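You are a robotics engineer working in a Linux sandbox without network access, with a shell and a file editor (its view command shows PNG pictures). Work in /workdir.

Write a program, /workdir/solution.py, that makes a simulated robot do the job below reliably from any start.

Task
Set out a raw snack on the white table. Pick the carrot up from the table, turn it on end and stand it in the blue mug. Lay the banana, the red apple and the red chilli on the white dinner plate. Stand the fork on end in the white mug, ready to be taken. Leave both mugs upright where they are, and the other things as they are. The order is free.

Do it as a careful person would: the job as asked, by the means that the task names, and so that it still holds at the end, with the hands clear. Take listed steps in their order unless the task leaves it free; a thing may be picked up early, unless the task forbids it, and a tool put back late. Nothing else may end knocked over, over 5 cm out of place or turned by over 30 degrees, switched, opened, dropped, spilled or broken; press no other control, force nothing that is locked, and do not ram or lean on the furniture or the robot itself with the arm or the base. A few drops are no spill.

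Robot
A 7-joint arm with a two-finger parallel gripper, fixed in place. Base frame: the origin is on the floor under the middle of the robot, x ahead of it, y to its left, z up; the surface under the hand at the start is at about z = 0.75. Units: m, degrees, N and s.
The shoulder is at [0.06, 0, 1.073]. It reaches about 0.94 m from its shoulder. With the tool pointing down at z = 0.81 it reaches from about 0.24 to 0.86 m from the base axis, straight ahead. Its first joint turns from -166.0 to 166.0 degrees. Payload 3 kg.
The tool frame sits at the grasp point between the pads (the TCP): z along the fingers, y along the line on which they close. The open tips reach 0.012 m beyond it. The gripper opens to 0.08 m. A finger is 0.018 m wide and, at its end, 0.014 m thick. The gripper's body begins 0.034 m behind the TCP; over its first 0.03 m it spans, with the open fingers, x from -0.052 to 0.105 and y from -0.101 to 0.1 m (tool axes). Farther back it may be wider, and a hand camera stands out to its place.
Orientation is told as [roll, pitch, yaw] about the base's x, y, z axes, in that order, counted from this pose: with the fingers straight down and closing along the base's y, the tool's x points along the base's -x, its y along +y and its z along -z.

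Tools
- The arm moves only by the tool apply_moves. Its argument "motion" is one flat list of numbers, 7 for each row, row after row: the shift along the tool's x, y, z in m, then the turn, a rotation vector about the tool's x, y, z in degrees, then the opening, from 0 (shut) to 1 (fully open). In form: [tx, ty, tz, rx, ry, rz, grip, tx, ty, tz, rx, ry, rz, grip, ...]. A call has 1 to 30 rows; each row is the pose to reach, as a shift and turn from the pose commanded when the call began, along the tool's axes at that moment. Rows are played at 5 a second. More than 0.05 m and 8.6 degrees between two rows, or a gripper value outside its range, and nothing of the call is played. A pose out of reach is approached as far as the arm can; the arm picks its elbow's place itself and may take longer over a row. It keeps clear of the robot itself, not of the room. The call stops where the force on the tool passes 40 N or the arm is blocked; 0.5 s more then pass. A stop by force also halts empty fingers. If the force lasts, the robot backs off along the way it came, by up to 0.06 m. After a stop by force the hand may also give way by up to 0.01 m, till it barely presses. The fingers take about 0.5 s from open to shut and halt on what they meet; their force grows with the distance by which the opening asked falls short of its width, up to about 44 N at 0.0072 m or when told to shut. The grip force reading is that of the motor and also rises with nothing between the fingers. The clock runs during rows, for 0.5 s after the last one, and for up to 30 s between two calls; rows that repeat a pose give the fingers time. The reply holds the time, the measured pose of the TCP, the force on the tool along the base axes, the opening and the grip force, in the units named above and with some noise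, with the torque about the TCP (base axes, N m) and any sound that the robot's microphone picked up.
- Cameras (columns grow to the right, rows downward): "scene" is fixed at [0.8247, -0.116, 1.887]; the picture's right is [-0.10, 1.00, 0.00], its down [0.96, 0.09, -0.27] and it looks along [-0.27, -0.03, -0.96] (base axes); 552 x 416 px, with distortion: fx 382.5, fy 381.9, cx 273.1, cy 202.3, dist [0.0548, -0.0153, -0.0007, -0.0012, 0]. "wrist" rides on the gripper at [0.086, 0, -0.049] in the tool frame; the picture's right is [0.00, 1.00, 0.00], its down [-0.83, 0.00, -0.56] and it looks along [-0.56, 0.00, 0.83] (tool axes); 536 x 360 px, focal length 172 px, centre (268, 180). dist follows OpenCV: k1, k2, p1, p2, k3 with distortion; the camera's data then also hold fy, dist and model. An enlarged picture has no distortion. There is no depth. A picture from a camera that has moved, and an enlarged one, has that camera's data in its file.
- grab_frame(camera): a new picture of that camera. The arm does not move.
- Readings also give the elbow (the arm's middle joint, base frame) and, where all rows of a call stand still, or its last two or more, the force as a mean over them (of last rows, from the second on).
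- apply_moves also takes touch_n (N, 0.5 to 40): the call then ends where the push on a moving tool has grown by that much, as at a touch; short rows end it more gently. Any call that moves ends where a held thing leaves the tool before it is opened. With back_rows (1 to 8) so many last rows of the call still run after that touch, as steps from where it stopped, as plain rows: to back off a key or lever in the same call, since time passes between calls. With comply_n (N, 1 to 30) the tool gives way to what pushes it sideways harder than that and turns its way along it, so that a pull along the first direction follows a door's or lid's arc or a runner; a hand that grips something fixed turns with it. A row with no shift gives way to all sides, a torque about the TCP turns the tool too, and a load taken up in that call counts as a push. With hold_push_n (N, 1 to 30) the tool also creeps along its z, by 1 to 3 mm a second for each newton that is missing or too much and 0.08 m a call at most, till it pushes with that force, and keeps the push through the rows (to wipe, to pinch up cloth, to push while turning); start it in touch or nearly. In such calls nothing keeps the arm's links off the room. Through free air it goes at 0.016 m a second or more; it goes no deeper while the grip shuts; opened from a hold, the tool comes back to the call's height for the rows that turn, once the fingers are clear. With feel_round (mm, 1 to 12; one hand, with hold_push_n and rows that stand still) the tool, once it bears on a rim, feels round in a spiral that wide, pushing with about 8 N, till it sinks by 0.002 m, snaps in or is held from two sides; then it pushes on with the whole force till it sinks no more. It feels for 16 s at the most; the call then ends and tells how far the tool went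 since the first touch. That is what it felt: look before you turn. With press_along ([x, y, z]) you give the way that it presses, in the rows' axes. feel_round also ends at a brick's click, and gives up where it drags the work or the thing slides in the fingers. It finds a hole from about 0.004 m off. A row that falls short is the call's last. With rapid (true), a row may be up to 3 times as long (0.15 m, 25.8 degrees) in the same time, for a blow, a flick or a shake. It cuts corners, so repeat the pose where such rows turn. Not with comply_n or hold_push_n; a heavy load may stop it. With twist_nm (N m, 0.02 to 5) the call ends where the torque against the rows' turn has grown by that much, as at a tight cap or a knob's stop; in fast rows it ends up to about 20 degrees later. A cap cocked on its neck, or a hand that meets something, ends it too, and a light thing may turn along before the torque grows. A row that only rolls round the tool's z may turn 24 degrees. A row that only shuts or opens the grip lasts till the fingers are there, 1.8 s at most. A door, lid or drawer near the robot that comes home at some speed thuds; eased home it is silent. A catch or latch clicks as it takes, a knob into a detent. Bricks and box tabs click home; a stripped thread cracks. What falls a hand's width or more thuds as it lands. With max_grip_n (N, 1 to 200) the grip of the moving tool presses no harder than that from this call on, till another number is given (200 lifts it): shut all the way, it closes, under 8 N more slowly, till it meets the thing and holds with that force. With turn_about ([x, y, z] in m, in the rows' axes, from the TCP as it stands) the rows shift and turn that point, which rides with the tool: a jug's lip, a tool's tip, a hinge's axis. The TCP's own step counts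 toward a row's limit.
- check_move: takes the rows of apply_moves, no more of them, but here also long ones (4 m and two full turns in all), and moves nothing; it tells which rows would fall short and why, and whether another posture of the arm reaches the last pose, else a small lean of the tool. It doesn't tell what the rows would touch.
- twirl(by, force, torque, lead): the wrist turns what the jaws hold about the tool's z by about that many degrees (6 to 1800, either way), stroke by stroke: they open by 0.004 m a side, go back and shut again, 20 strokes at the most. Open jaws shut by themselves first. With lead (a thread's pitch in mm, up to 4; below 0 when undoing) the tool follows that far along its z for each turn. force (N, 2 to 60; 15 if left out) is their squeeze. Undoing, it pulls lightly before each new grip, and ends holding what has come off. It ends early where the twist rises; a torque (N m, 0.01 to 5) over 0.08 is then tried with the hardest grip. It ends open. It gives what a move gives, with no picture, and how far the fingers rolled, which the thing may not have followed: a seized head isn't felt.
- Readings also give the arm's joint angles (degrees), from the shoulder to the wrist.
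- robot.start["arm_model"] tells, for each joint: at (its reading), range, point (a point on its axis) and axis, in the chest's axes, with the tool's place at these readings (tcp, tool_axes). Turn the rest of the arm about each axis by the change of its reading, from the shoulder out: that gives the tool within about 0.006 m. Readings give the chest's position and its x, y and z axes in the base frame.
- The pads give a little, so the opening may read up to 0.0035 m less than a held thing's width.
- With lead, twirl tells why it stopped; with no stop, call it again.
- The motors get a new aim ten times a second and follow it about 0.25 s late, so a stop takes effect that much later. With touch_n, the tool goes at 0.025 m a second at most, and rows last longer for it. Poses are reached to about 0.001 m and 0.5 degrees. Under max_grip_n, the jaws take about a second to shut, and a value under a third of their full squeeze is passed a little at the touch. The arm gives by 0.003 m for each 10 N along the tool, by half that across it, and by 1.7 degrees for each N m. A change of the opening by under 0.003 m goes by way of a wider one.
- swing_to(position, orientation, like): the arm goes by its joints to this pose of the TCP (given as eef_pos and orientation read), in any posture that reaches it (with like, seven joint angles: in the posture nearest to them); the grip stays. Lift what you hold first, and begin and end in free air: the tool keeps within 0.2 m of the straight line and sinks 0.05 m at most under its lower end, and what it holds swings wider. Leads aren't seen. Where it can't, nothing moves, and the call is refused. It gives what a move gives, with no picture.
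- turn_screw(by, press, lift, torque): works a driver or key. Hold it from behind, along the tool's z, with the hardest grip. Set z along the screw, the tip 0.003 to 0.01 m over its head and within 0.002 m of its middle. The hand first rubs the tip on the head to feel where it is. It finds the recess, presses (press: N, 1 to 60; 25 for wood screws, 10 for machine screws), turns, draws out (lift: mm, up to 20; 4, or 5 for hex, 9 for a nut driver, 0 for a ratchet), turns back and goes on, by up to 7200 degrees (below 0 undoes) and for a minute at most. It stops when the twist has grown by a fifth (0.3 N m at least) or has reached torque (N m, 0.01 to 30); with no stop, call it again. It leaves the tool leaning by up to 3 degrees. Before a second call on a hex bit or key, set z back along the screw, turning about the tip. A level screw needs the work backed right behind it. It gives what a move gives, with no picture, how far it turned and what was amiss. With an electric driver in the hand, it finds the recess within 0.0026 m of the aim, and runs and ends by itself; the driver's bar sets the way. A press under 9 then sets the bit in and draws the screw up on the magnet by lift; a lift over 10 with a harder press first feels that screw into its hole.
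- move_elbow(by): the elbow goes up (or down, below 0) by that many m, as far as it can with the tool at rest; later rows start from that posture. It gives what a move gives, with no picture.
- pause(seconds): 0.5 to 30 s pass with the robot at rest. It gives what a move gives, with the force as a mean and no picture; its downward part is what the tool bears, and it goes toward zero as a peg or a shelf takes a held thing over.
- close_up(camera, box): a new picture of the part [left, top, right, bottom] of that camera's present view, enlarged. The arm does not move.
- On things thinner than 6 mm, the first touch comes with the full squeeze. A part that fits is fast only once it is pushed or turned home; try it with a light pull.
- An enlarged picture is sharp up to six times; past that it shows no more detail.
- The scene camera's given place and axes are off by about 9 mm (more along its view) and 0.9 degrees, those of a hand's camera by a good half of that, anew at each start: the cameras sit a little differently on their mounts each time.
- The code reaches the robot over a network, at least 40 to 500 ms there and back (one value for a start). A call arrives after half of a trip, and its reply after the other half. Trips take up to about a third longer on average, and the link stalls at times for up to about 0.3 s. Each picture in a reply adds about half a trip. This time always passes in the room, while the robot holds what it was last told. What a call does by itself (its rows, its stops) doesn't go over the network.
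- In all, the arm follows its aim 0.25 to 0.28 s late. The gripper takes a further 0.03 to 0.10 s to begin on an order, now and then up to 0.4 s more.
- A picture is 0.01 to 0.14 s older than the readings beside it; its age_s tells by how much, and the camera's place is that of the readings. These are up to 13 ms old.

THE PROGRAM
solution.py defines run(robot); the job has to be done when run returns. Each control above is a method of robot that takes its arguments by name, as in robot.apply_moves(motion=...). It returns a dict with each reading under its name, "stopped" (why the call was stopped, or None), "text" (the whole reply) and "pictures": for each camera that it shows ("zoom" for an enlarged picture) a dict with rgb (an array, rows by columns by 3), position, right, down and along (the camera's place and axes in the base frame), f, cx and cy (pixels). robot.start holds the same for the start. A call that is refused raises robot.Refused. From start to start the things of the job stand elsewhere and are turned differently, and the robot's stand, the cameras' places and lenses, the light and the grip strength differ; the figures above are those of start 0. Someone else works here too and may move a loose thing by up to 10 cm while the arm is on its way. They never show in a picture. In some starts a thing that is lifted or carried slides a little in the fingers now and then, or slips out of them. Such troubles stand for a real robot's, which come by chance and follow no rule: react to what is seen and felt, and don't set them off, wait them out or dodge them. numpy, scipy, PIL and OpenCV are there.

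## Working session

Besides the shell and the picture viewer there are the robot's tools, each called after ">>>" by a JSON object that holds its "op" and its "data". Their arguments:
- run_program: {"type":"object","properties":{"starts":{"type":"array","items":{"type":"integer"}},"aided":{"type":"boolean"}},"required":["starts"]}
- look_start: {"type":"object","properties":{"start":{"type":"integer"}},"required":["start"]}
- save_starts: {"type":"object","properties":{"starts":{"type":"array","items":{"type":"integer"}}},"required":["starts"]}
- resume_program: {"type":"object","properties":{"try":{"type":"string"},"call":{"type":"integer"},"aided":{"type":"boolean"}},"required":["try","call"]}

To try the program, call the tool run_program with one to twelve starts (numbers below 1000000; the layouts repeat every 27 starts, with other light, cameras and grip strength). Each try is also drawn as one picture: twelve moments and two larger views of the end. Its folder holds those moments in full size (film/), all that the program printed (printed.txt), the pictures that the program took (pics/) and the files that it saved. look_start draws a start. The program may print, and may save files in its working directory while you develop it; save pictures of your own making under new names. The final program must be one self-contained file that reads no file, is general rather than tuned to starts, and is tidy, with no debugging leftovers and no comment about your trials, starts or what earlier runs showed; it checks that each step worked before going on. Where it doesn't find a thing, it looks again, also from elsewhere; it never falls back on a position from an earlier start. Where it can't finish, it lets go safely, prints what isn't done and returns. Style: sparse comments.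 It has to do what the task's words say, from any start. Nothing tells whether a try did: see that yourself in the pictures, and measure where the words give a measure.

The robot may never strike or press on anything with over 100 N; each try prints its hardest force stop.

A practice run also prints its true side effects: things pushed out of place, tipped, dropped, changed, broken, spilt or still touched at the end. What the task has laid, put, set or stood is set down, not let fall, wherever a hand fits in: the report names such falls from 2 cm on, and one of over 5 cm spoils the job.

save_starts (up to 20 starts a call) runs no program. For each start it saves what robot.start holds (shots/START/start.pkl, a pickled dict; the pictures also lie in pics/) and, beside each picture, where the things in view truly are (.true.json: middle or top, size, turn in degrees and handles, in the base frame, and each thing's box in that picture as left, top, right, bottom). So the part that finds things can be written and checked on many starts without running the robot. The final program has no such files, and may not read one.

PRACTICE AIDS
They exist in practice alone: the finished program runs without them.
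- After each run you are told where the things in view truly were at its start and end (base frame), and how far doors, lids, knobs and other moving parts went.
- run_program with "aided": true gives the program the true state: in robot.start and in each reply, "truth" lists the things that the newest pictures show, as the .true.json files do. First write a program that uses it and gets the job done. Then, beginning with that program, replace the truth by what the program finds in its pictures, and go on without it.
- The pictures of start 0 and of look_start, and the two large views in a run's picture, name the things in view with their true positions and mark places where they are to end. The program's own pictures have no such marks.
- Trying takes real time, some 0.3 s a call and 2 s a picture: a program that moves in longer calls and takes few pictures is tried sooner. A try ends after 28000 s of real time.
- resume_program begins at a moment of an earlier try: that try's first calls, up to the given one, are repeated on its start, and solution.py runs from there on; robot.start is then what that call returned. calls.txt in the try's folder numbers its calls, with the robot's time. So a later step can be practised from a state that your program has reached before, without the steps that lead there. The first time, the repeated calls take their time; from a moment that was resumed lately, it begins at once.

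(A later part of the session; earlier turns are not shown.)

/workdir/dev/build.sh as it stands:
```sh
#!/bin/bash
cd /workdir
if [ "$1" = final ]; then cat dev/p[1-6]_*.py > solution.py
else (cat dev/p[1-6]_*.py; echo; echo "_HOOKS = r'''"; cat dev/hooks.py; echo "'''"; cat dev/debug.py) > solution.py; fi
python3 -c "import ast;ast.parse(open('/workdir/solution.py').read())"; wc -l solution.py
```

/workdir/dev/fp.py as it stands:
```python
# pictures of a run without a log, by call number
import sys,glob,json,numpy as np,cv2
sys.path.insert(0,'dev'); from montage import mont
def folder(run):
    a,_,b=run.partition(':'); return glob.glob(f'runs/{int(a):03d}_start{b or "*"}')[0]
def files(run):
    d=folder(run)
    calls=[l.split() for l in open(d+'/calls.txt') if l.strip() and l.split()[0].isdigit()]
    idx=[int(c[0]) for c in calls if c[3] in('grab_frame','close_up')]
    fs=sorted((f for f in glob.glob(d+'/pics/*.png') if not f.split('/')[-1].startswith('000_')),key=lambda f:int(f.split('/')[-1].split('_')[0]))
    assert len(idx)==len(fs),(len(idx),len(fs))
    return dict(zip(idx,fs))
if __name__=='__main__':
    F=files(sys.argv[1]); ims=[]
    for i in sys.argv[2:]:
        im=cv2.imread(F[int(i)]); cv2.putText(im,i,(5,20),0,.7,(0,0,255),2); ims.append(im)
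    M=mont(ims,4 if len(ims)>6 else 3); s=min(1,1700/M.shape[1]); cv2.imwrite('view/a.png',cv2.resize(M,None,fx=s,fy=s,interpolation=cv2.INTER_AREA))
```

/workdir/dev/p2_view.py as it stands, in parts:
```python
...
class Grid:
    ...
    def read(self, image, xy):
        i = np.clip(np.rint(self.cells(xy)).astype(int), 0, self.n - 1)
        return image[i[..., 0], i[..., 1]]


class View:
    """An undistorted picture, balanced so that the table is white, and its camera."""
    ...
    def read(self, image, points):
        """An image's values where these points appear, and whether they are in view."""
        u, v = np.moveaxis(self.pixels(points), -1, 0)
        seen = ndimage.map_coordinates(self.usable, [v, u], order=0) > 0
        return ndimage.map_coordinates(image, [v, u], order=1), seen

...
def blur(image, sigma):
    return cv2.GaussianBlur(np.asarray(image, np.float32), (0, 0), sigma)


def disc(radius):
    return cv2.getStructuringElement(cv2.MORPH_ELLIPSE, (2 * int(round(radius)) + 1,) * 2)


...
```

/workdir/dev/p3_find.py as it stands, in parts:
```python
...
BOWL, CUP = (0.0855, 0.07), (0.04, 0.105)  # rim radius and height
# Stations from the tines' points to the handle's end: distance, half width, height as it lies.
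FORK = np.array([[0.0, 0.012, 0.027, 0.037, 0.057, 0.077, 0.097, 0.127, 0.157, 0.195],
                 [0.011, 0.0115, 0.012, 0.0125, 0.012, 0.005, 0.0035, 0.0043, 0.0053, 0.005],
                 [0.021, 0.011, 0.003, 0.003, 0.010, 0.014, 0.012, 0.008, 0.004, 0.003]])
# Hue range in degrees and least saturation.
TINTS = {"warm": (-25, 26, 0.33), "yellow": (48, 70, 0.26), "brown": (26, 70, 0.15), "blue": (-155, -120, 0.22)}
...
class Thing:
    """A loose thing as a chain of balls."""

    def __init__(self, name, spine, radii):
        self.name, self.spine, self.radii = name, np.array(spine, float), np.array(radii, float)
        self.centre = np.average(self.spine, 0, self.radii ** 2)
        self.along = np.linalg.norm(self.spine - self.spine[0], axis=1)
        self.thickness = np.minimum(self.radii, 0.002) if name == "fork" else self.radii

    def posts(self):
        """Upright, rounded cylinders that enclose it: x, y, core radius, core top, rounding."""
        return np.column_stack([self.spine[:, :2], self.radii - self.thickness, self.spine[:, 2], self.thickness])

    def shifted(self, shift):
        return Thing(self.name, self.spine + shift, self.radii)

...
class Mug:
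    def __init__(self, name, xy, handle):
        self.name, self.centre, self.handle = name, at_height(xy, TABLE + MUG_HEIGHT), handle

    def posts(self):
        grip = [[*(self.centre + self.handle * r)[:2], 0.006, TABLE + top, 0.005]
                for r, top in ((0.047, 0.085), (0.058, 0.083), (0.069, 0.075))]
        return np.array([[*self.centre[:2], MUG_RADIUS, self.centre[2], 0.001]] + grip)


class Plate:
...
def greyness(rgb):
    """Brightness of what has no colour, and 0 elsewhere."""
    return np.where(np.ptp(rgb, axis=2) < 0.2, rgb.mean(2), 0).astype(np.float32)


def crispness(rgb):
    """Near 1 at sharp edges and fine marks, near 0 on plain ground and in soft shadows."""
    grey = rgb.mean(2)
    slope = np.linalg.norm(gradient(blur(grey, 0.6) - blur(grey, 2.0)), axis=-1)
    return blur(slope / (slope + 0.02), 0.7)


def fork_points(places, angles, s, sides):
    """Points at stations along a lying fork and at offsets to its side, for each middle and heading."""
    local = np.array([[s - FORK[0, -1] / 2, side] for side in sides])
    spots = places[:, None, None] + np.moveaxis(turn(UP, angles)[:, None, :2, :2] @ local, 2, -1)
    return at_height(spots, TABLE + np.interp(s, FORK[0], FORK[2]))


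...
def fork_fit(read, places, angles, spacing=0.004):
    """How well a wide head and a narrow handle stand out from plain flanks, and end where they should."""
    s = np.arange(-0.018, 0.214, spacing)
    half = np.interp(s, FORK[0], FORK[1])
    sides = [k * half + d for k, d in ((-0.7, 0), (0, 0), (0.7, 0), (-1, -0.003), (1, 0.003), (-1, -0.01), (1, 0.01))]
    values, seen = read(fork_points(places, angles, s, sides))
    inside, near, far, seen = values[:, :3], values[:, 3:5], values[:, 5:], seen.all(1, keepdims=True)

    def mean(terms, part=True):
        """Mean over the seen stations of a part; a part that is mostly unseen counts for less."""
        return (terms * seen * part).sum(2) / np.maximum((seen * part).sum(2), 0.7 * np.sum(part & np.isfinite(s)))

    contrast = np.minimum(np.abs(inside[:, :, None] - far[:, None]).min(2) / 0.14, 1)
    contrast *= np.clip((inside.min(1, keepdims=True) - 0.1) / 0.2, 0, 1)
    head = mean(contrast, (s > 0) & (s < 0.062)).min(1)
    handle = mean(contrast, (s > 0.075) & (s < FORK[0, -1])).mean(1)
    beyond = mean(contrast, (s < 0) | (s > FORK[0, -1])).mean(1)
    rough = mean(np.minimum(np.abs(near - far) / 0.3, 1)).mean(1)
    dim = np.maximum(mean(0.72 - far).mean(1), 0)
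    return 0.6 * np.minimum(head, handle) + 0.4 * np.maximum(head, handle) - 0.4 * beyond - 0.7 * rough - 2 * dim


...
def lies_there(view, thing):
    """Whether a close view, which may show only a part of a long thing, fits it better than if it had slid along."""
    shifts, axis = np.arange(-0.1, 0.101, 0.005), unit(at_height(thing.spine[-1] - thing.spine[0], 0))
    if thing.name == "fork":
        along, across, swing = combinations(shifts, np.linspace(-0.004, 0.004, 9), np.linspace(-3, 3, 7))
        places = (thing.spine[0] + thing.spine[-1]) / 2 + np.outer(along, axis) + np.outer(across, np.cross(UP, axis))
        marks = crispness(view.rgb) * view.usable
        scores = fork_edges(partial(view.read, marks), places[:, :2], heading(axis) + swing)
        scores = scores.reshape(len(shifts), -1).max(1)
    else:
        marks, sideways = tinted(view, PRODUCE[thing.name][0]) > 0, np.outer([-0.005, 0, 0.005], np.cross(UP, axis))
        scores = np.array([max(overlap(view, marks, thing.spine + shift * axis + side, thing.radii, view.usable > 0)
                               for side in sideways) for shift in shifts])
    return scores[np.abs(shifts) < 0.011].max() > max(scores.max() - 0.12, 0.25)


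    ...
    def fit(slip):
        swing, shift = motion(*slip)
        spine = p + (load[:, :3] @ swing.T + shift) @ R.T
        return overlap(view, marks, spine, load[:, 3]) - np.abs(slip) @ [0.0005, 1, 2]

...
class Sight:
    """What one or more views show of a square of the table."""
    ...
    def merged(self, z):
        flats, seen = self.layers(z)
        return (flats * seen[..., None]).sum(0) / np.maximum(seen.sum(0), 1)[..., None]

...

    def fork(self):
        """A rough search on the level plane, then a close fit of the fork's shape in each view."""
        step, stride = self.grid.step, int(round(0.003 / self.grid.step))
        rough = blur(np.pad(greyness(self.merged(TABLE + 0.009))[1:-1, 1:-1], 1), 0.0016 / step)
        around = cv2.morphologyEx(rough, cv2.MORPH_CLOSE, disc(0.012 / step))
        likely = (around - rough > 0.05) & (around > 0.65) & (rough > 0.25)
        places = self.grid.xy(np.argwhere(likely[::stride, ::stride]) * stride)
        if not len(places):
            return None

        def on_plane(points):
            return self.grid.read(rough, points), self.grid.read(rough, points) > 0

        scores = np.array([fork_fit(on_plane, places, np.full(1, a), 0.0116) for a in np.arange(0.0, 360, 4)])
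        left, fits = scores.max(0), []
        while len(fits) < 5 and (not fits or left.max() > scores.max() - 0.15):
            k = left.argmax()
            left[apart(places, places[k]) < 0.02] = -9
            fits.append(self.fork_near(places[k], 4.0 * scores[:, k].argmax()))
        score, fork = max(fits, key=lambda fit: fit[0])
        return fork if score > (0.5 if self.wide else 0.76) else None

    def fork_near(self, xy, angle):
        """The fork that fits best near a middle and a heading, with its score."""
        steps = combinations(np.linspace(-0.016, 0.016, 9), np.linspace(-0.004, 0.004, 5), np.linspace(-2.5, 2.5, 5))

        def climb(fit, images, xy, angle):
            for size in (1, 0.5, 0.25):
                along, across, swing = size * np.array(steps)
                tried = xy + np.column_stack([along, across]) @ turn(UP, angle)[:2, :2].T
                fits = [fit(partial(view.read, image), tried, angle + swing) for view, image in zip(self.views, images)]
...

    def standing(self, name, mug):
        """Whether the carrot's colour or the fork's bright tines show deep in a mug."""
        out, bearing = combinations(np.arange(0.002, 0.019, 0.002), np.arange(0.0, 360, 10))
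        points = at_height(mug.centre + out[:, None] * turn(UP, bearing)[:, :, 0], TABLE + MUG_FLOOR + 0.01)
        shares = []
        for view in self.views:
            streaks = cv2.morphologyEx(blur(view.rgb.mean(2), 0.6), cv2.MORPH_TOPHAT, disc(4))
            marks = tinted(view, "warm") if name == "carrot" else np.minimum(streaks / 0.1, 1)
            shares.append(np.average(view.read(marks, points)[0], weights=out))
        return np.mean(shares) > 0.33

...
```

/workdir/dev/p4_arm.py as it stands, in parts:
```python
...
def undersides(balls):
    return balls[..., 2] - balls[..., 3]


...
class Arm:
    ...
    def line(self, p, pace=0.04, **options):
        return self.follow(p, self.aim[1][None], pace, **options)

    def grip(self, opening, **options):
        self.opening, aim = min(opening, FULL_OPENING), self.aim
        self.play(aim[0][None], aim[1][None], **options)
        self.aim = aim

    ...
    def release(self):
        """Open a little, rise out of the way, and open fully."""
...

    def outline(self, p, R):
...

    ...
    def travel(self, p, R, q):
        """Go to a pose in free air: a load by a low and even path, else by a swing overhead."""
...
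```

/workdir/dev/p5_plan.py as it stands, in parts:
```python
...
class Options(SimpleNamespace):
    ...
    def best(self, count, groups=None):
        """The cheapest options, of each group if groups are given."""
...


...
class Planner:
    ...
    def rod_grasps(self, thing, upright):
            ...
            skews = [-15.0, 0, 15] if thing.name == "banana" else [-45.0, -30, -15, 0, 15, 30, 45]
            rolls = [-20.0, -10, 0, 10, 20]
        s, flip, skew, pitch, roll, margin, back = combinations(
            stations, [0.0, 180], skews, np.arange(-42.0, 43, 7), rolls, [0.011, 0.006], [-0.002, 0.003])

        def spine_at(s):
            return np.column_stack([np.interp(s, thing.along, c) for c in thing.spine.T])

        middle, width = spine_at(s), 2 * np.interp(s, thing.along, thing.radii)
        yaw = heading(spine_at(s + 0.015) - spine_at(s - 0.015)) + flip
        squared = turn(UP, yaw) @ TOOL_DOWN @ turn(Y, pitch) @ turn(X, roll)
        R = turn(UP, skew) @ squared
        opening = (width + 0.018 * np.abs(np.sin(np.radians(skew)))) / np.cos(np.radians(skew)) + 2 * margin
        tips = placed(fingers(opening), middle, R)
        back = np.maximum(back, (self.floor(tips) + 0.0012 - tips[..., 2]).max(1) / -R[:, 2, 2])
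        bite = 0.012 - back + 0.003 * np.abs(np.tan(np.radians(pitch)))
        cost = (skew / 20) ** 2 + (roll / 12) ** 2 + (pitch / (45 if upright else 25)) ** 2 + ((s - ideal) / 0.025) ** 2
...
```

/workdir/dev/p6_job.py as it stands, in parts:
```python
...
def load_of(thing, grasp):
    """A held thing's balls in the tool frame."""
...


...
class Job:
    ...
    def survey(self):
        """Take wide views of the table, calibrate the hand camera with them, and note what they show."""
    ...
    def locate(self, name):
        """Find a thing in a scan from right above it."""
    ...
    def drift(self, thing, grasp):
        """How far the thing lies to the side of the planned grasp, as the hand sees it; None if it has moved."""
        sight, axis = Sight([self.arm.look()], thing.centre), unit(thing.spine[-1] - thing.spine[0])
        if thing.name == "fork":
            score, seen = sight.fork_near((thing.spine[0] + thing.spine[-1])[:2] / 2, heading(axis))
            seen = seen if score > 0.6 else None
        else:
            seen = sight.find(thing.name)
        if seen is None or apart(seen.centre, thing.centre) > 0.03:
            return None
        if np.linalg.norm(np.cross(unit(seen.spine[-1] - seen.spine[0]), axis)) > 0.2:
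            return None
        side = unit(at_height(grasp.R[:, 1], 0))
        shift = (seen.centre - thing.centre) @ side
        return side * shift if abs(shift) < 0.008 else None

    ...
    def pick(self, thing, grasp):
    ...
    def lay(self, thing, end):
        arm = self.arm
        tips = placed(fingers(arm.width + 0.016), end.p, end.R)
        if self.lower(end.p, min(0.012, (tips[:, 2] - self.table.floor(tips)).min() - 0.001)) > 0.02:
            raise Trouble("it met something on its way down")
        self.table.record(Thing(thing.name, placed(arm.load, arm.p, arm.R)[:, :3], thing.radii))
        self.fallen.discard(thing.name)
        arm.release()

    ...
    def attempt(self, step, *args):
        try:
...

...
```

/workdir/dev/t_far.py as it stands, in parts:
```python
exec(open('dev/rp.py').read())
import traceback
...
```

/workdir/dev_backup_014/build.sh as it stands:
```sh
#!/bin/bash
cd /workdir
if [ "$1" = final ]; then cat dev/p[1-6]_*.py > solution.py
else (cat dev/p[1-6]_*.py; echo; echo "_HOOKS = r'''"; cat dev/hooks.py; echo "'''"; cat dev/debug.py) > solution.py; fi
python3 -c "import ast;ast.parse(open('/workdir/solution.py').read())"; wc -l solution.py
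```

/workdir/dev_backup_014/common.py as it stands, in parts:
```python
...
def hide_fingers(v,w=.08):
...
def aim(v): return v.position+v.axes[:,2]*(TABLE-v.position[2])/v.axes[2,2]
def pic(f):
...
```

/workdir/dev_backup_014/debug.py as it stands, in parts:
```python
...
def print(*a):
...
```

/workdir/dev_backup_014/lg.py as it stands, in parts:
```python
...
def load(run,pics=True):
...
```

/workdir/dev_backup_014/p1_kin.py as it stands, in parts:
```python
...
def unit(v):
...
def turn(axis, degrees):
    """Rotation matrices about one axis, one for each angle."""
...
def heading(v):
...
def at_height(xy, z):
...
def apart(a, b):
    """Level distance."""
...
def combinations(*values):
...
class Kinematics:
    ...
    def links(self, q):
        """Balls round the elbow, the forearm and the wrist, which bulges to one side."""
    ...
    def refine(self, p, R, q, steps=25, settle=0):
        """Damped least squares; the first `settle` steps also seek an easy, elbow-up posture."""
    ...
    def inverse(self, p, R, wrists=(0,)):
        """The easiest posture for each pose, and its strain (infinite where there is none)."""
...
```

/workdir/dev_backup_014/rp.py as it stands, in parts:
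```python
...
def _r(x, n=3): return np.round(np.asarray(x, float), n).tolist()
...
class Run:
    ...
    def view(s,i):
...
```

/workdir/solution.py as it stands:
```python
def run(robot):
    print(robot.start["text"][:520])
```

```bash
cd /workdir && python3 - <<'EOF'
def sub(p, *pairs):
    s=open(p).read()
    for a,b in pairs:
        assert s.count(a)==1,(p,a,s.count(a))
        s=s.replace(a,b)
    open(p,'w').write(s)
def between(p,a,b):
    s=open(p).read(); i=s.index(a); return s[i:s.index(b,i)]
P='dev/p3_find.py'
sub(P,
(between(P,"# Stations from the tines'","# Hue range in degrees"),
'''# Stations from the tines' points to the handle's end: distance, half width, and depth below the line between both ends.
FORK_LENGTH = 0.195
STATIONS, HALF, BOW = np.array([[0.0, 0.012, 0.027, 0.037, 0.057, 0.077, 0.097, 0.127, 0.157, FORK_LENGTH],
                                [0.011, 0.0115, 0.012, 0.0125, 0.012, 0.005, 0.0035, 0.0043, 0.0053, 0.005],
                                [0.0, 0.009, 0.0155, 0.0146, 0.0057, 0.0, 0.0, 0.0013, 0.0025, 0.0]])
# The ways that the fork rests: its middle line's offset and height, and how far it spreads to each side and upward.
Lie = namedtuple("Lie", "offset height wide tall")
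FACE_UP, FACE_DOWN = (Lie(0 * BOW, height, HALF, 0 * HALF) for height in (0.021 - 0.092 * STATIONS - BOW, 0.002 + BOW))
ON_EDGE = [Lie(way * BOW, 0.014 - 0.046 * STATIONS, 0.0012 + 0 * HALF, HALF) for way in (1, -1)]
'''),
('''    def __init__(self, name, spine, radii):
        self.name, self.spine, self.radii = name, np.array(spine, float), np.array(radii, float)
''','''    def __init__(self, name, spine, radii, lie=None):
        self.name, self.spine, self.radii, self.lie = name, np.array(spine, float), np.array(radii, float), lie
        self.on_edge = lie is not None and lie.tall.any()
'''),
('np.minimum(self.radii, 0.002) if name == "fork" else self.radii','np.minimum(self.radii, 0.002) if name == "fork" and not self.on_edge else self.radii'),
('Thing(self.name, self.spine + shift, self.radii)','Thing(self.name, self.spine + shift, self.radii, self.lie)'),
(between(P,"def fork_points(","    inside, near, far, seen"),
'''def fork_points(lie, places, angles, s, lines):
    """Points along a fork, for each middle and heading; a line runs at a share of the half width and a gap beyond."""
    offset, height, wide, tall = (np.interp(s, STATIONS, row) for row in lie)
    share, gap = np.array(lines).T[..., None]
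    local = np.stack(np.broadcast_arrays(s - FORK_LENGTH / 2, offset + share * wide + gap + 0.4 * tall * np.sign(gap)), 1)
    spots = places[:, None, None] + np.moveaxis(turn(UP, angles)[:, None, :2, :2] @ local, 2, -1)
    return at_height(spots, TABLE + height + share * tall * (gap == 0))


def fork_edges(read, lie, places, angles):
    """How well the fork's outline runs along sharp edges, with none just beside it or past its ends."""
    s = np.arange(-0.0145, 0.21, 0.003)
    values, _ = read(fork_points(lie, places, angles, s, [(-0.85, 0), (0.85, 0), (-1, -0.0035), (1, 0.0035)]))
    return ((values[:, :2] - values[:, 2:]).sum(1) * np.where((s > 0) & (s < FORK_LENGTH), 1, -2)).mean(1)


def fork_fit(read, lie, places, angles, spacing=0.004):
    """How well the head and the handle stand out from plain flanks, and end where they should."""
    s = np.arange(-0.018, 0.214, spacing)
    lines = [(-0.7, 0), (0, 0), (0.7, 0), (-1, -0.003), (1, 0.003), (-1, -0.01), (1, 0.01)]
    values, seen = read(fork_points(lie, places, angles, s, lines))
'''),
('(s < FORK[0, -1])).mean(1)\n    beyond = mean(contrast, (s < 0) | (s > FORK[0, -1]))','(s < FORK_LENGTH)).mean(1)\n    beyond = mean(contrast, (s < 0) | (s > FORK_LENGTH))'),
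('fork_edges(partial(view.read, marks), places[:, :2], heading(axis) + swing)','fork_edges(partial(view.read, marks), thing.lie, places[:, :2], heading(axis) + swing)'),
(between(P,"        scores = np.array([fork_fit(on_plane","    def standing(self"),
'''        fits = []
        for lie in [FACE_UP] if self.wide else [FACE_UP, FACE_DOWN, *ON_EDGE]:
            scores = np.array([fork_fit(on_plane, lie, places, np.full(1, a), 0.0116) for a in np.arange(0.0, 360, 4)])
            left = scores.max(0)
            for _ in range(5):
                k = left.argmax()
                if left[k] > scores.max() - 0.15:
                    score, fork = self.fork_near(lie, places[k], 4.0 * scores[:, k].argmax())
                    fits.append((score - (0 if lie is FACE_UP else 0.04), fork))
                left[apart(places, places[k]) < 0.02] = -9
        score, fork = max(fits, key=lambda fit: fit[0])
        self.fits = fits
        return fork if score > (0.5 if self.wide else 0.76) else None

    def fork_near(self, lie, xy, angle):
        """The fork that fits best near a middle and a heading, with its score."""
        steps = combinations(np.linspace(-0.016, 0.016, 9), np.linspace(-0.004, 0.004, 5), np.linspace(-2.5, 2.5, 5))

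        def climb(fit, images, xy, angle):
            readers = [partial(view.read, image) for view, image in zip(self.views, images)]
            for size in (1, 0.5, 0.25):
                along, across, swing = size * np.array(steps)
                tried = xy + np.column_stack([along, across]) @ turn(UP, angle)[:2, :2].T
                fits = [fit(read, lie, tried, angle + swing) for read in readers]
                score = np.mean(sorted(fits, key=np.max)[len(fits) // 4:], 0)
                xy, angle = tried[score.argmax()], angle + swing[score.argmax()]
            return score.max(), xy, angle

        score, xy, angle = climb(fork_fit, [blur(greyness(view.rgb), 0.6) for view in self.views], xy, angle)
        crisp = [crispness(view.rgb) for view in self.views]
        edges, xy, angle = climb(fork_edges, crisp, xy, angle)
        s = np.linspace(0, FORK_LENGTH, 27)
        lines = fork_points(lie, xy[None], np.array([angle]), s, [(0, 0), (-0.7, 0), (0.7, 0)])[0]
        tines = np.mean([view.read(marks, lines[:, 1:6])[0].mean(1).min() for view, marks in zip(self.views, crisp)])
        plain_head = 0 if self.wide else max(0.35 - tines, 0)
        coloured = np.mean([view.read(np.ptp(view.rgb, axis=2), lines[0])[0] > 0.25 for view in self.views])
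        fork = Thing("fork", lines[0], np.interp(s, STATIONS, HALF), lie)
        return score + edges - 2 * plain_head - 2 * max(coloured - 0.05, 0), fork

'''))
sub('dev/p6_job.py',
('sight.fork_near((thing.spine[0]','sight.fork_near(thing.lie, (thing.spine[0]'),
('[:, :3], thing.radii))','[:, :3], thing.radii, thing.lie))'))
EOF
grep -n "FORK\[" dev/p[1-6]_*.py
cat > dev/t_lie.py <<'EOF'
exec(open('dev/rp.py').read())
import fp
LN={id(FACE_UP):'up',id(FACE_DOWN):'down',id(ON_EDGE[0]):'e+',id(ON_EDGE[1]):'e-'}
def report(tag,S,truth=None):
    t0=time.time(); S.fits=[]; f=S.fork(); best={}
    for sc,k in S.fits: best[LN[id(k.lie)]]=max(best.get(LN[id(k.lie)],-9),round(float(sc),2))
    e=''
    if f is not None:
        mid=(f.spine[0]+f.spine[-1])/2; e=(LN[id(f.lie)],_r(mid[:2]),int(heading(f.spine[0]-f.spine[-1])))
    print(tag,best,e,truth or '',round(time.time()-t0,1),flush=True)
def plain_scan(run,i,off):
    F=fp.files(run); vs=[hide_fingers(View(pic(F[j]),off)) for j in (i-4,i-2,i)]
    return Sight(vs,np.mean([aim(v) for v in vs],0))
if __name__=='__main__':
    off=Run('16:108').arm.camera_offset
    for i in (162,180,186,194,202,208,225,231,239,247,260,266): report(i,plain_scan('15:108',i,off))
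EOF
timeout 570 python3 dev/t_lie.py
```

```text
162 {'up': 1.02, 'down': 0.96, 'e+': -0.17, 'e-': -0.19} ('up', [0.375, -0.214], -3)  15.2
180 {'up': 0.48, 'down': 0.34, 'e+': 0.27, 'e-': 0.53}   13.1
186 {'up': 0.77, 'down': 0.38, 'e+': 0.92, 'e-': 1.1} ('e-', [0.355, -0.236], -11)  9.7
194 {'up': 0.37, 'down': 0.28, 'e+': 0.79, 'e-': 0.89} ('e-', [0.357, -0.237], -11)  22.4
202 {'up': 0.71, 'down': 0.46, 'e+': 0.82, 'e-': 1.09} ('e-', [0.354, -0.236], -11)  12.8
208 {'up': 0.77, 'down': 0.66, 'e+': 0.84, 'e-': 1.04} ('e-', [0.355, -0.237], -10)  9.4
225 {'up': 0.13, 'down': 0.07, 'e+': 0.11, 'e-': 0.21}   20.5
231 {'up': 0.51, 'down': 0.32, 'e+': 0.7, 'e-': 0.97} ('e-', [0.355, -0.238], -7)  12.9
239 {'up': 0.69, 'down': 0.47, 'e+': 0.72, 'e-': 0.87} ('e-', [0.356, -0.24], -7)  21.0
247 {'up': 0.81, 'down': 0.69, 'e+': 0.94, 'e-': 1.08} ('e-', [0.357, -0.239], -7)  12.3
260 {'up': 0.1, 'down': -0.01, 'e+': 0.04, 'e-': 0.3}   15.1
266 {'up': 0.69, 'down': 0.49, 'e+': 0.71, 'e-': 0.95} ('e-', [0.356, -0.238], -7)  15.7
```

```bash
cd /workdir && cat > dev/exp_lie.py <<'EOF'

LN={id(FACE_UP):'up',id(FACE_DOWN):'down',id(ON_EDGE[0]):'e+',id(ON_EDGE[1]):'e-'}
def _exp(self):
    self.survey(); arm=self.arm
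    goal=self.locate('white mug')
    for k,roll in enumerate([65,-65,75,-75,55,-55,70,-70,80,-80]):
        try:
            thing=self.locate('fork'); self.just_scanned=None
            best={}
            for sc,f in self.sight.fits: best[LN[id(f.lie)]]=max(best.get(LN[id(f.lie)],-9),round(float(sc),2))
            tr=[t for t in _px.log[-1][2].get('truth',[]) if t['name']=='fork']
            print('LIE',len(_px.log)-1,LN[id(thing.lie)],best,[(t['centre'],t['size'],t['yaw'],t['tilt'],t['handles']) for t in tr],_r((thing.spine[0]+thing.spine[-1])/2))
            grasps=self.planner.grasps(thing,True,self.table.posts('fork','fork'))
            g=grasps[int(np.argmin(grasps.cost+(np.degrees(np.arccos(-grasps.R[:,2,2]))/20)**2))]
            try: self.pick(thing,g)
            except Trouble as t:
                print('PICK',t,arm.width)
                if arm.width>0.0004 and arm.opening==0:
                    arm.load=load_of(thing,g); arm.line(g.p+HOVER*UP,0.02); print('lifted anyway',arm.width,arm.stopped)
                else:
                    arm.release(); continue
            axis=unit(arm.load[-1,:3]-arm.load[0,:3]); opts=[]
            for yaw in range(0,360,30):
                R0=turn(UP,float(yaw))@TOOL_DOWN@(turn(Y,np.degrees(np.arctan(axis[2]/axis[0]))))
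                opts.append(turn(R0@axis,float(roll))@R0)
            R=np.array(opts); p=np.tile([0.52,-0.14,TABLE+0.1],(len(R),1))
            q,st=arm.model.inverse(p,R,(0,70,-70)); st=st+50*(undersides(arm.model.links(q)).min(1)<TABLE+0.06)
            j=int(st.argmin())
            try: arm.travel(p[j]+0.12*UP,R[j],arm.model.refine(p[j:j+1]+0.12*UP,R[j:j+1],q[j:j+1])[0][0])
            except Trouble as t: print('travel',t)
            low=undersides(arm.outline(arm.p,arm.R)).min()-TABLE-0.025
            arm.line(arm.p-low*UP,0.02)
            print('DROP',roll,_r(arm.p),arm.width)
            self.table.last_seen['fork']=arm.p; arm.load=NO_LOAD; arm.grip(0.08); arm.release()
        except Trouble as t: print('T',t); break
Job.run=_exp
EOF
dev/build.sh && cat dev/exp_lie.py >> solution.py
```

```text
1571 solution.py
```

>>> {"op": "run_program", "data": {"starts": [110,2], "aided": true}}

```text
start 110: the program ran to its end; ended at 601 s after 226 calls; force stops 0; side effects: none; picture: runs/021_start110/film.png
truly, at the start (base frame, m): carrot middle [0.383, 0.237, 0.766], turned 33.0 degrees; mug middle [0.64, 0.228, 0.797], turned -58.0 degrees; banana middle [0.745, 0.342, 0.766]; dinner plate middle [0.45, 0.46, 0.762], turned 0.0 degrees; apple middle [0.803, 0.063, 0.783], turned 91.0 degrees; chilli middle [0.8, 0.439, 0.759], turned -169.0 degrees; fork middle [0.305, -0.177, 0.761], turned 33.0 degrees; mug middle [0.593, 0.098, 0.797], turned 8.0 degrees; potato middle [0.35, -0.299, 0.774], turned 0.0 degrees
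truly, at the end (base frame, m): carrot middle [0.383, 0.237, 0.766], turned 33.0 degrees; mug middle [0.64, 0.228, 0.797], turned -58.0 degrees; banana middle [0.745, 0.342, 0.766]; dinner plate middle [0.45, 0.46, 0.762], turned 0.0 degrees; apple middle [0.803, 0.063, 0.783], turned 91.0 degrees; chilli middle [0.8, 0.439, 0.759], turned -169.0 degrees; fork middle [0.476, -0.15, 0.752], turned 53.0 degrees; mug middle [0.593, 0.098, 0.797], turned 8.0 degrees; potato middle [0.35, -0.299, 0.774], turned 0.0 degrees; masking tape middle [0.56, -0.36, 0.762], turned 0.0 degrees; hex key middle [0.69, -0.37, 0.752], turned 85.0 degrees; onion middle [0.83, -0.1, 0.789], turned 10.0 degrees

start 2: the program ran to its end; ended at 641 s after 218 calls; force stops 0; side effects: none; picture: runs/021_start2/film.png
truly, at the start (base frame, m): carrot middle [0.383, 0.237, 0.766], turned 33.0 degrees; mug middle [0.64, 0.228, 0.797], turned -58.0 degrees; banana middle [0.745, 0.342, 0.766]; dinner plate middle [0.45, 0.46, 0.762], turned 0.0 degrees; apple middle [0.803, 0.063, 0.783], turned 91.0 degrees; chilli middle [0.8, 0.439, 0.759], turned -169.0 degrees; fork middle [0.305, -0.177, 0.761], turned 33.0 degrees; mug middle [0.593, 0.098, 0.797], turned 8.0 degrees
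truly, at the end (base frame, m): carrot middle [0.383, 0.237, 0.766], turned 33.0 degrees; mug middle [0.64, 0.228, 0.797], turned -58.0 degrees; banana middle [0.745, 0.342, 0.766]; dinner plate middle [0.45, 0.46, 0.762], turned 0.0 degrees; apple middle [0.803, 0.063, 0.783], turned 91.0 degrees; chilli middle [0.8, 0.439, 0.759], turned -169.0 degrees; fork middle [0.462, -0.151, 0.761], turned 17.0 degrees; mug middle [0.593, 0.098, 0.797], turned 8.0 degrees; potato middle [0.35, -0.299, 0.774], turned 0.0 degrees; masking tape middle [0.56, -0.36, 0.762], turned 0.0 degrees; hex key middle [0.69, -0.37, 0.752], turned 85.0 degrees; onion middle [0.83, -0.1, 0.789], turned 10.0 degrees
```

```bash
cd /workdir && for d in runs/021_*; do echo $d; grep -E "LIE|PICK|DROP|lifted|^T |travel|STOP|pick \(|Error|False" $d/dbg.txt | cut -c1-230; done
```

```text
runs/021_start110
LIE 22 up {'up': 0.92, 'down': 0.86, 'e+': 0.72, 'e-': 0.73} [([0.305, -0.177, 0.761], [0.195, 0.025, 0.022], 33.0, 0, [[0.282, -0.192, 0.757]])] [0.305, -0.179, 0.762]
[30] t=71 cpu=0.7 pick ('fork', 'w', 0.0067, 0.007)
DROP 65 [0.52, -0.14, 0.854] 0.0067
LIE 42 e+ {'up': 0.58, 'down': 0.59, 'e+': 1.0, 'e-': 0.87} [([0.535, -0.125, 0.759], [0.195, 0.025, 0.022], -43.0, 99, [[0.512, -0.109, 0.758]])] [0.53, -0.122, 0.76]
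PICK the fingers did not get hold of it 0.0019
lifted anyway 0.0019 None
DROP -65 [0.519, -0.14, 0.849] 0.0019
LIE 62 up {'up': 1.06, 'down': 0.95, 'e+': 0.73, 'e-': 0.76} [([0.491, -0.147, 0.761], [0.195, 0.025, 0.022], 52.0, 0, [[0.475, -0.169, 0.757]])] [0.491, -0.149, 0.762]
[70] t=175 cpu=0.8 pick ('fork', 'w', 0.0065, 0.007)
DROP 75 [0.52, -0.14, 0.862] 0.0065
LIE 83 up {'up': 1.17, 'down': 1.13, 'e+': 0.86, 'e-': 0.84} [([0.494, -0.108, 0.752], [0.195, 0.025, 0.022], -80.0, 175, [[0.489, -0.081, 0.753]])] [0.493, -0.108, 0.762]
[91] t=233 cpu=0.7 pick ('fork', 'w', 0.0066, 0.007)
DROP -75 [0.52, -0.14, 0.862] 0.0066
LIE 104 up {'up': 1.17, 'down': 1.08, 'e+': 0.78, 'e-': 0.84} [([0.479, -0.18, 0.761], [0.195, 0.025, 0.022], 59.0, 0, [[0.465, -0.203, 0.757]])] [0.477, -0.18, 0.762]
[112] t=293 cpu=0.6 pick ('fork', 'w', 0.0064, 0.007)
DROP 55 [0.52, -0.14, 0.835] 0.0064
LIE 126 e+ {'up': 0.5, 'down': 0.34, 'e+': 1.08, 'e-': 0.9} [([0.538, -0.129, 0.759], [0.195, 0.025, 0.022], -90.0, 99, [[0.535, -0.101, 0.758]])] [0.538, -0.128, 0.76]
PICK the fingers did not get hold of it 0.0026
lifted anyway 0.0026 None
DROP -55 [0.52, -0.14, 0.835] 0.0026
LIE 148 up {'up': 1.17, 'down': 1.07, 'e+': 0.83, 'e-': 0.85} [([0.49, -0.145, 0.761], [0.195, 0.025, 0.022], 61.0, 0, [[0.476, -0.169, 0.757]])] [0.488, -0.145, 0.762]
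[156] t=410 cpu=0.8 pick ('fork', 'w', 0.0065, 0.007)
DROP 70 [0.52, -0.14, 0.856] 0.0065
LIE 169 up {'up': 1.11, 'down': 1.08, 'e+': 0.85, 'e-': 0.88} [([0.52, -0.127, 0.752], [0.195, 0.025, 0.022], -96.0, 175, [[0.523, -0.1, 0.753]])] [0.52, -0.124, 0.762]
[177] t=469 cpu=0.8 pick ('fork', 'w', 0.0066, 0.007)
DROP -70 [0.521, -0.14, 0.856] 0.0066
LIE 190 up {'up': 1.17, 'down': 1.09, 'e+': 0.86, 'e-': 0.86} [([0.532, -0.154, 0.761], [0.195, 0.025, 0.022], 70.0, 0, [[0.522, -0.18, 0.757]])] [0.53, -0.157, 0.762]
   [195] t=524.2 STOP /pick stopped in row 13: the force on the tool changed by as much  p=[0.5275, -0.1619, 0.7671] w=0.0289 F=[-0.1, -0.3, -0.1]
[196] lies_there (fork, False)
PICK it is not seen where it was 0.0289
LIE 212 up {'up': 1.03, 'down': 0.94, 'e+': 0.84, 'e-': 0.72} [([0.466, -0.193, 0.761], [0.195, 0.025, 0.022], 75.0, 0, [[0.459, -0.22, 0.757]])] [0.465, -0.197, 0.762]
[220] t=589 cpu=0.8 pick ('fork', 'w', 0.0071, 0.007)
DROP -80 [0.52, -0.14, 0.868] 0.0071
runs/021_start2
LIE 22 up {'up': 0.96, 'down': 0.86, 'e+': 0.76, 'e-': 0.72} [([0.305, -0.177, 0.761], [0.195, 0.025, 0.022], 33.0, 0, [[0.282, -0.192, 0.757]])] [0.306, -0.177, 0.762]
[30] t=79 cpu=0.8 pick ('fork', 'w', 0.0068, 0.007)
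DROP 65 [0.522, -0.141, 0.853] 0.0068
LIE 42 e- {'up': 0.46, 'down': 0.37, 'e+': 0.72, 'e-': 1.1} [([0.499, -0.133, 0.759], [0.195, 0.025, 0.022], -55.0, 99, [[0.486, -0.108, 0.758]])] [0.498, -0.131, 0.76]
PICK the fingers did not get hold of it 0.0026
lifted anyway 0.0023 None
DROP -65 [0.52, -0.142, 0.85] 0.0023
LIE 63 up {'up': 1.21, 'down': 1.11, 'e+': 0.84, 'e-': 0.84} [([0.484, -0.152, 0.761], [0.195, 0.025, 0.022], 70.0, 0, [[0.474, -0.177, 0.757]])] [0.484, -0.153, 0.762]
[71] t=201 cpu=0.7 pick ('fork', 'w', 0.0067, 0.007)
DROP 75 [0.52, -0.14, 0.863] 0.0067
LIE 84 up {'up': 1.09, 'down': 1.07, 'e+': 0.79, 'e-': 0.86} [([0.507, -0.122, 0.752], [0.195, 0.025, 0.022], -93.0, 175, [[0.508, -0.095, 0.753]])] [0.507, -0.121, 0.762]
[92] t=262 cpu=0.8 pick ('fork', 'w', 0.0069, 0.007)
DROP -75 [0.52, -0.139, 0.863] 0.0069
LIE 105 up {'up': 1.2, 'down': 1.11, 'e+': 0.85, 'e-': 0.84} [([0.487, -0.164, 0.761], [0.195, 0.025, 0.022], 61.0, 0, [[0.474, -0.188, 0.757]])] [0.487, -0.164, 0.762]
[113] t=328 cpu=0.7 pick ('fork', 'w', 0.0068, 0.007)
DROP 55 [0.52, -0.139, 0.836] 0.0068
LIE 127 e+ {'up': 0.38, 'down': 0.24, 'e+': 1.02, 'e-': 0.74} [([0.548, -0.135, 0.759], [0.195, 0.025, 0.022], -84.0, 99, [[0.541, -0.108, 0.758]])] [0.548, -0.131, 0.76]
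PICK the fingers did not get hold of it 0.0023
lifted anyway 0.0023 None
DROP -55 [0.52, -0.14, 0.836] 0.0023
LIE 149 up {'up': 1.21, 'down': 1.12, 'e+': 0.84, 'e-': 0.85} [([0.513, -0.147, 0.761], [0.195, 0.025, 0.022], 79.0, 0, [[0.508, -0.174, 0.757]])] [0.513, -0.148, 0.762]
[157] t=460 cpu=0.8 pick ('fork', 'w', 0.007, 0.007)
DROP 70 [0.52, -0.14, 0.857] 0.007
LIE 170 down {'up': 1.08, 'down': 1.08, 'e+': 0.76, 'e-': 0.81} [([0.498, -0.123, 0.752], [0.195, 0.025, 0.022], -93.0, 175, [[0.499, -0.095, 0.753]])] [0.499, -0.123, 0.752]
[173] t=516 cpu=0.3 drift ('fork', False)
PICK it is not seen where it was 0.0802
LIE 183 up {'up': 0.92, 'down': 0.88, 'e+': 0.75, 'e-': 0.76} [([0.498, -0.123, 0.752], [0.195, 0.025, 0.022], -93.0, 175, [[0.499, -0.095, 0.753]])] [0.499, -0.121, 0.762]
[191] t=567 cpu=0.7 pick ('fork', 'w', 0.0067, 0.007)
DROP 80 [0.521, -0.14, 0.868] 0.0067
LIE 203 up {'up': 0.99, 'down': 0.93, 'e+': 0.73, 'e-': 0.72} [([0.503, -0.097, 0.761], [0.195, 0.025, 0.022], -85.0, 0, [[0.501, -0.07, 0.757]])] [0.504, -0.097, 0.762]
[211] t=623 cpu=0.6 pick ('fork', 'w', 0.0067, 0.007)
DROP -80 [0.519, -0.139, 0.867] 0.0067
```

```bash
cd /workdir && python3 - <<'EOF'
def sub(p, *pairs):
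    s=open(p).read()
    for a,b in pairs:
        assert s.count(a)==1,(p,a,s.count(a))
        s=s.replace(a,b)
    open(p,'w').write(s)
def between(p,a,b):
    s=open(p).read(); i=s.index(a); return s[i:s.index(b,i)]
P='dev/p3_find.py'
sub(P,
(between(P,"# Stations from the tines'","# Hue range in degrees"),
'''FORK_LENGTH, FORK_GAUGE = 0.195, 0.0025
# Stations from the tines' points to the handle's end: distance, half width, and sag below the line between both ends.
STATIONS, HALF, SAG = np.array([[0.0, 0.012, 0.027, 0.037, 0.057, 0.077, 0.097, 0.127, 0.157, FORK_LENGTH],
                                [0.011, 0.0115, 0.012, 0.0125, 0.012, 0.005, 0.0035, 0.0043, 0.0053, 0.005],
                                [0.0, 0.009, 0.0155, 0.0146, 0.0057, 0.0, 0.0, 0.0013, 0.0025, 0.0]])
# Ways for the fork to rest: its middle line's offset and height, and how far it spreads sideways and upward.
Lie = namedtuple("Lie", "offset height wide tall")
FLAT = Lie(0 * SAG, 0.021 - 0.092 * STATIONS - SAG, HALF, 0 * HALF)
ON_EDGE = [Lie(way * SAG, 0.014 - 0.046 * STATIONS, np.full_like(HALF, FORK_GAUGE / 2), HALF) for way in (1, -1)]
'''),
('''        self.on_edge = lie is not None and lie.tall.any()
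''',''),
('np.minimum(self.radii, 0.002) if name == "fork" and not self.on_edge else self.radii','np.minimum(self.radii, 0.002) if lie is FLAT else self.radii'),
('''    def posts(self):
        """Upright, rounded''','''    def width(self, s):
        """What the jaws span at these distances from its first end."""
        return 2 * (np.interp(s, STATIONS, self.lie.wide) if self.lie else np.interp(s, self.along, self.radii))

    def posts(self):
        """Upright, rounded'''),
('''    local = np.stack(np.broadcast_arrays(s - FORK_LENGTH / 2, offset + share * wide + gap + 0.4 * tall * np.sign(gap)), 1)
''','''    across = offset + share * wide + gap + 0.4 * tall * np.sign(gap)
    local = np.stack(np.broadcast_arrays(s - FORK_LENGTH / 2, across), 1)
'''),
(between(P,"    def fork(self):","    def fork_near(self"),
'''    def fork(self):
        """The fork as it lies flat or, where that fits poorly, as it may have fallen on its edge."""
        fits = self.forks(FLAT)
        if not self.wide and all(score < 0.9 for score, _ in fits):
            fits += [(score - 0.08, fork) for lie in ON_EDGE for score, fork in self.forks(lie)]
        score, fork = max(fits, key=lambda fit: fit[0], default=(0, None))
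        return fork if score > (0.5 if self.wide else 0.76) else None

    def forks(self, lie):
        """Likely forks with their scores: a rough search on the level plane, then a close fit in each view."""
        step, stride = self.grid.step, int(round(0.003 / self.grid.step))
        rough = blur(np.pad(greyness(self.merged(TABLE + 0.009))[1:-1, 1:-1], 1), 0.0016 / step)
        around = cv2.morphologyEx(rough, cv2.MORPH_CLOSE, disc(0.012 / step))
        likely = (around - rough > 0.05) & (around > 0.65) & (rough > 0.25)
        places = self.grid.xy(np.argwhere(likely[::stride, ::stride]) * stride)
        if not len(places):
            return []

        def on_plane(points):
            return self.grid.read(rough, points), self.grid.read(rough, points) > 0

        scores = np.array([fork_fit(on_plane, lie, places, np.full(1, a), 0.0116) for a in np.arange(0.0, 360, 4)])
        left, fits = scores.max(0), []
        while len(fits) < 5 and left.max() > scores.max() - 0.15:
            k = left.argmax()
            left[apart(places, places[k]) < 0.02] = -np.inf
            fits.append(self.fork_near(lie, places[k], 4.0 * scores[:, k].argmax()))
        return fits

'''))
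sub('dev/p5_plan.py',('middle, width = spine_at(s), 2 * np.interp(s, thing.along, thing.radii)','middle, width = spine_at(s), thing.width(s)'))
EOF
cat > dev/exp_lie.py <<'EOF'

LN={id(FLAT):'flat',id(ON_EDGE[0]):'e+',id(ON_EDGE[1]):'e-'}
def _exp(self):
    self.survey(); arm=self.arm
    goal=self.locate('white mug')
    roll=ROLLS[int(abs(self.arm.camera_offset[0])*1e7)%len(ROLLS)]
    thing=self.locate('fork'); self.just_scanned=None
    grasps=self.planner.grasps(thing,True,self.table.posts('fork','fork'))
    g=grasps[int(np.argmin(grasps.cost+(np.degrees(np.arccos(-grasps.R[:,2,2]))/20)**2))]
    for _ in range(3):
        try: self.pick(thing,g); break
        except Trouble as t:
            print('PICK',t); arm.release(); thing=self.locate('fork'); self.just_scanned=None
            grasps=self.planner.grasps(thing,True,self.table.posts('fork','fork'))
            g=grasps[int(np.argmin(grasps.cost+(np.degrees(np.arccos(-grasps.R[:,2,2]))/20)**2))]
    axis=unit(arm.load[-1,:3]-arm.load[0,:3]); opts=[]
    for yaw in range(0,360,30):
        R0=turn(UP,float(yaw))@TOOL_DOWN@(turn(Y,np.degrees(np.arctan(axis[2]/axis[0]))))
        opts.append(turn(R0@axis,float(roll))@R0)
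    R=np.array(opts); p=np.tile([0.52,-0.14,TABLE+0.1],(len(R),1))
    q,st=arm.model.inverse(p,R,(0,70,-70)); st=st+50*(undersides(arm.model.links(q)).min(1)<TABLE+0.06)
    j=int(st.argmin())
    arm.travel(p[j]+0.12*UP,R[j],arm.model.refine(p[j:j+1]+0.12*UP,R[j:j+1],q[j:j+1])[0][0])
    arm.line(arm.p-(undersides(arm.outline(arm.p,arm.R)).min()-TABLE-0.025)*UP,0.02)
    self.table.last_seen['fork']=arm.p; arm.load=NO_LOAD; arm.grip(0.08); arm.release()
    thing=self.locate('fork')
    print('LIE',roll,LN[id(thing.lie)],[(t['centre'],t['tilt']) for t in _px.log[-1][2].get('truth',[]) if t['name']=='fork'])
    print('SETTLED',self.attempt(self.settle,'fork'))
ROLLS=[55,75,65,70]
Job.run=_exp
EOF
dev/build.sh && cat dev/exp_lie.py >> solution.py; awk 'length>120{print FILENAME": "FNR": "length": "$0}' dev/p[1-6]_*.py
```

```text
1577 solution.py
```

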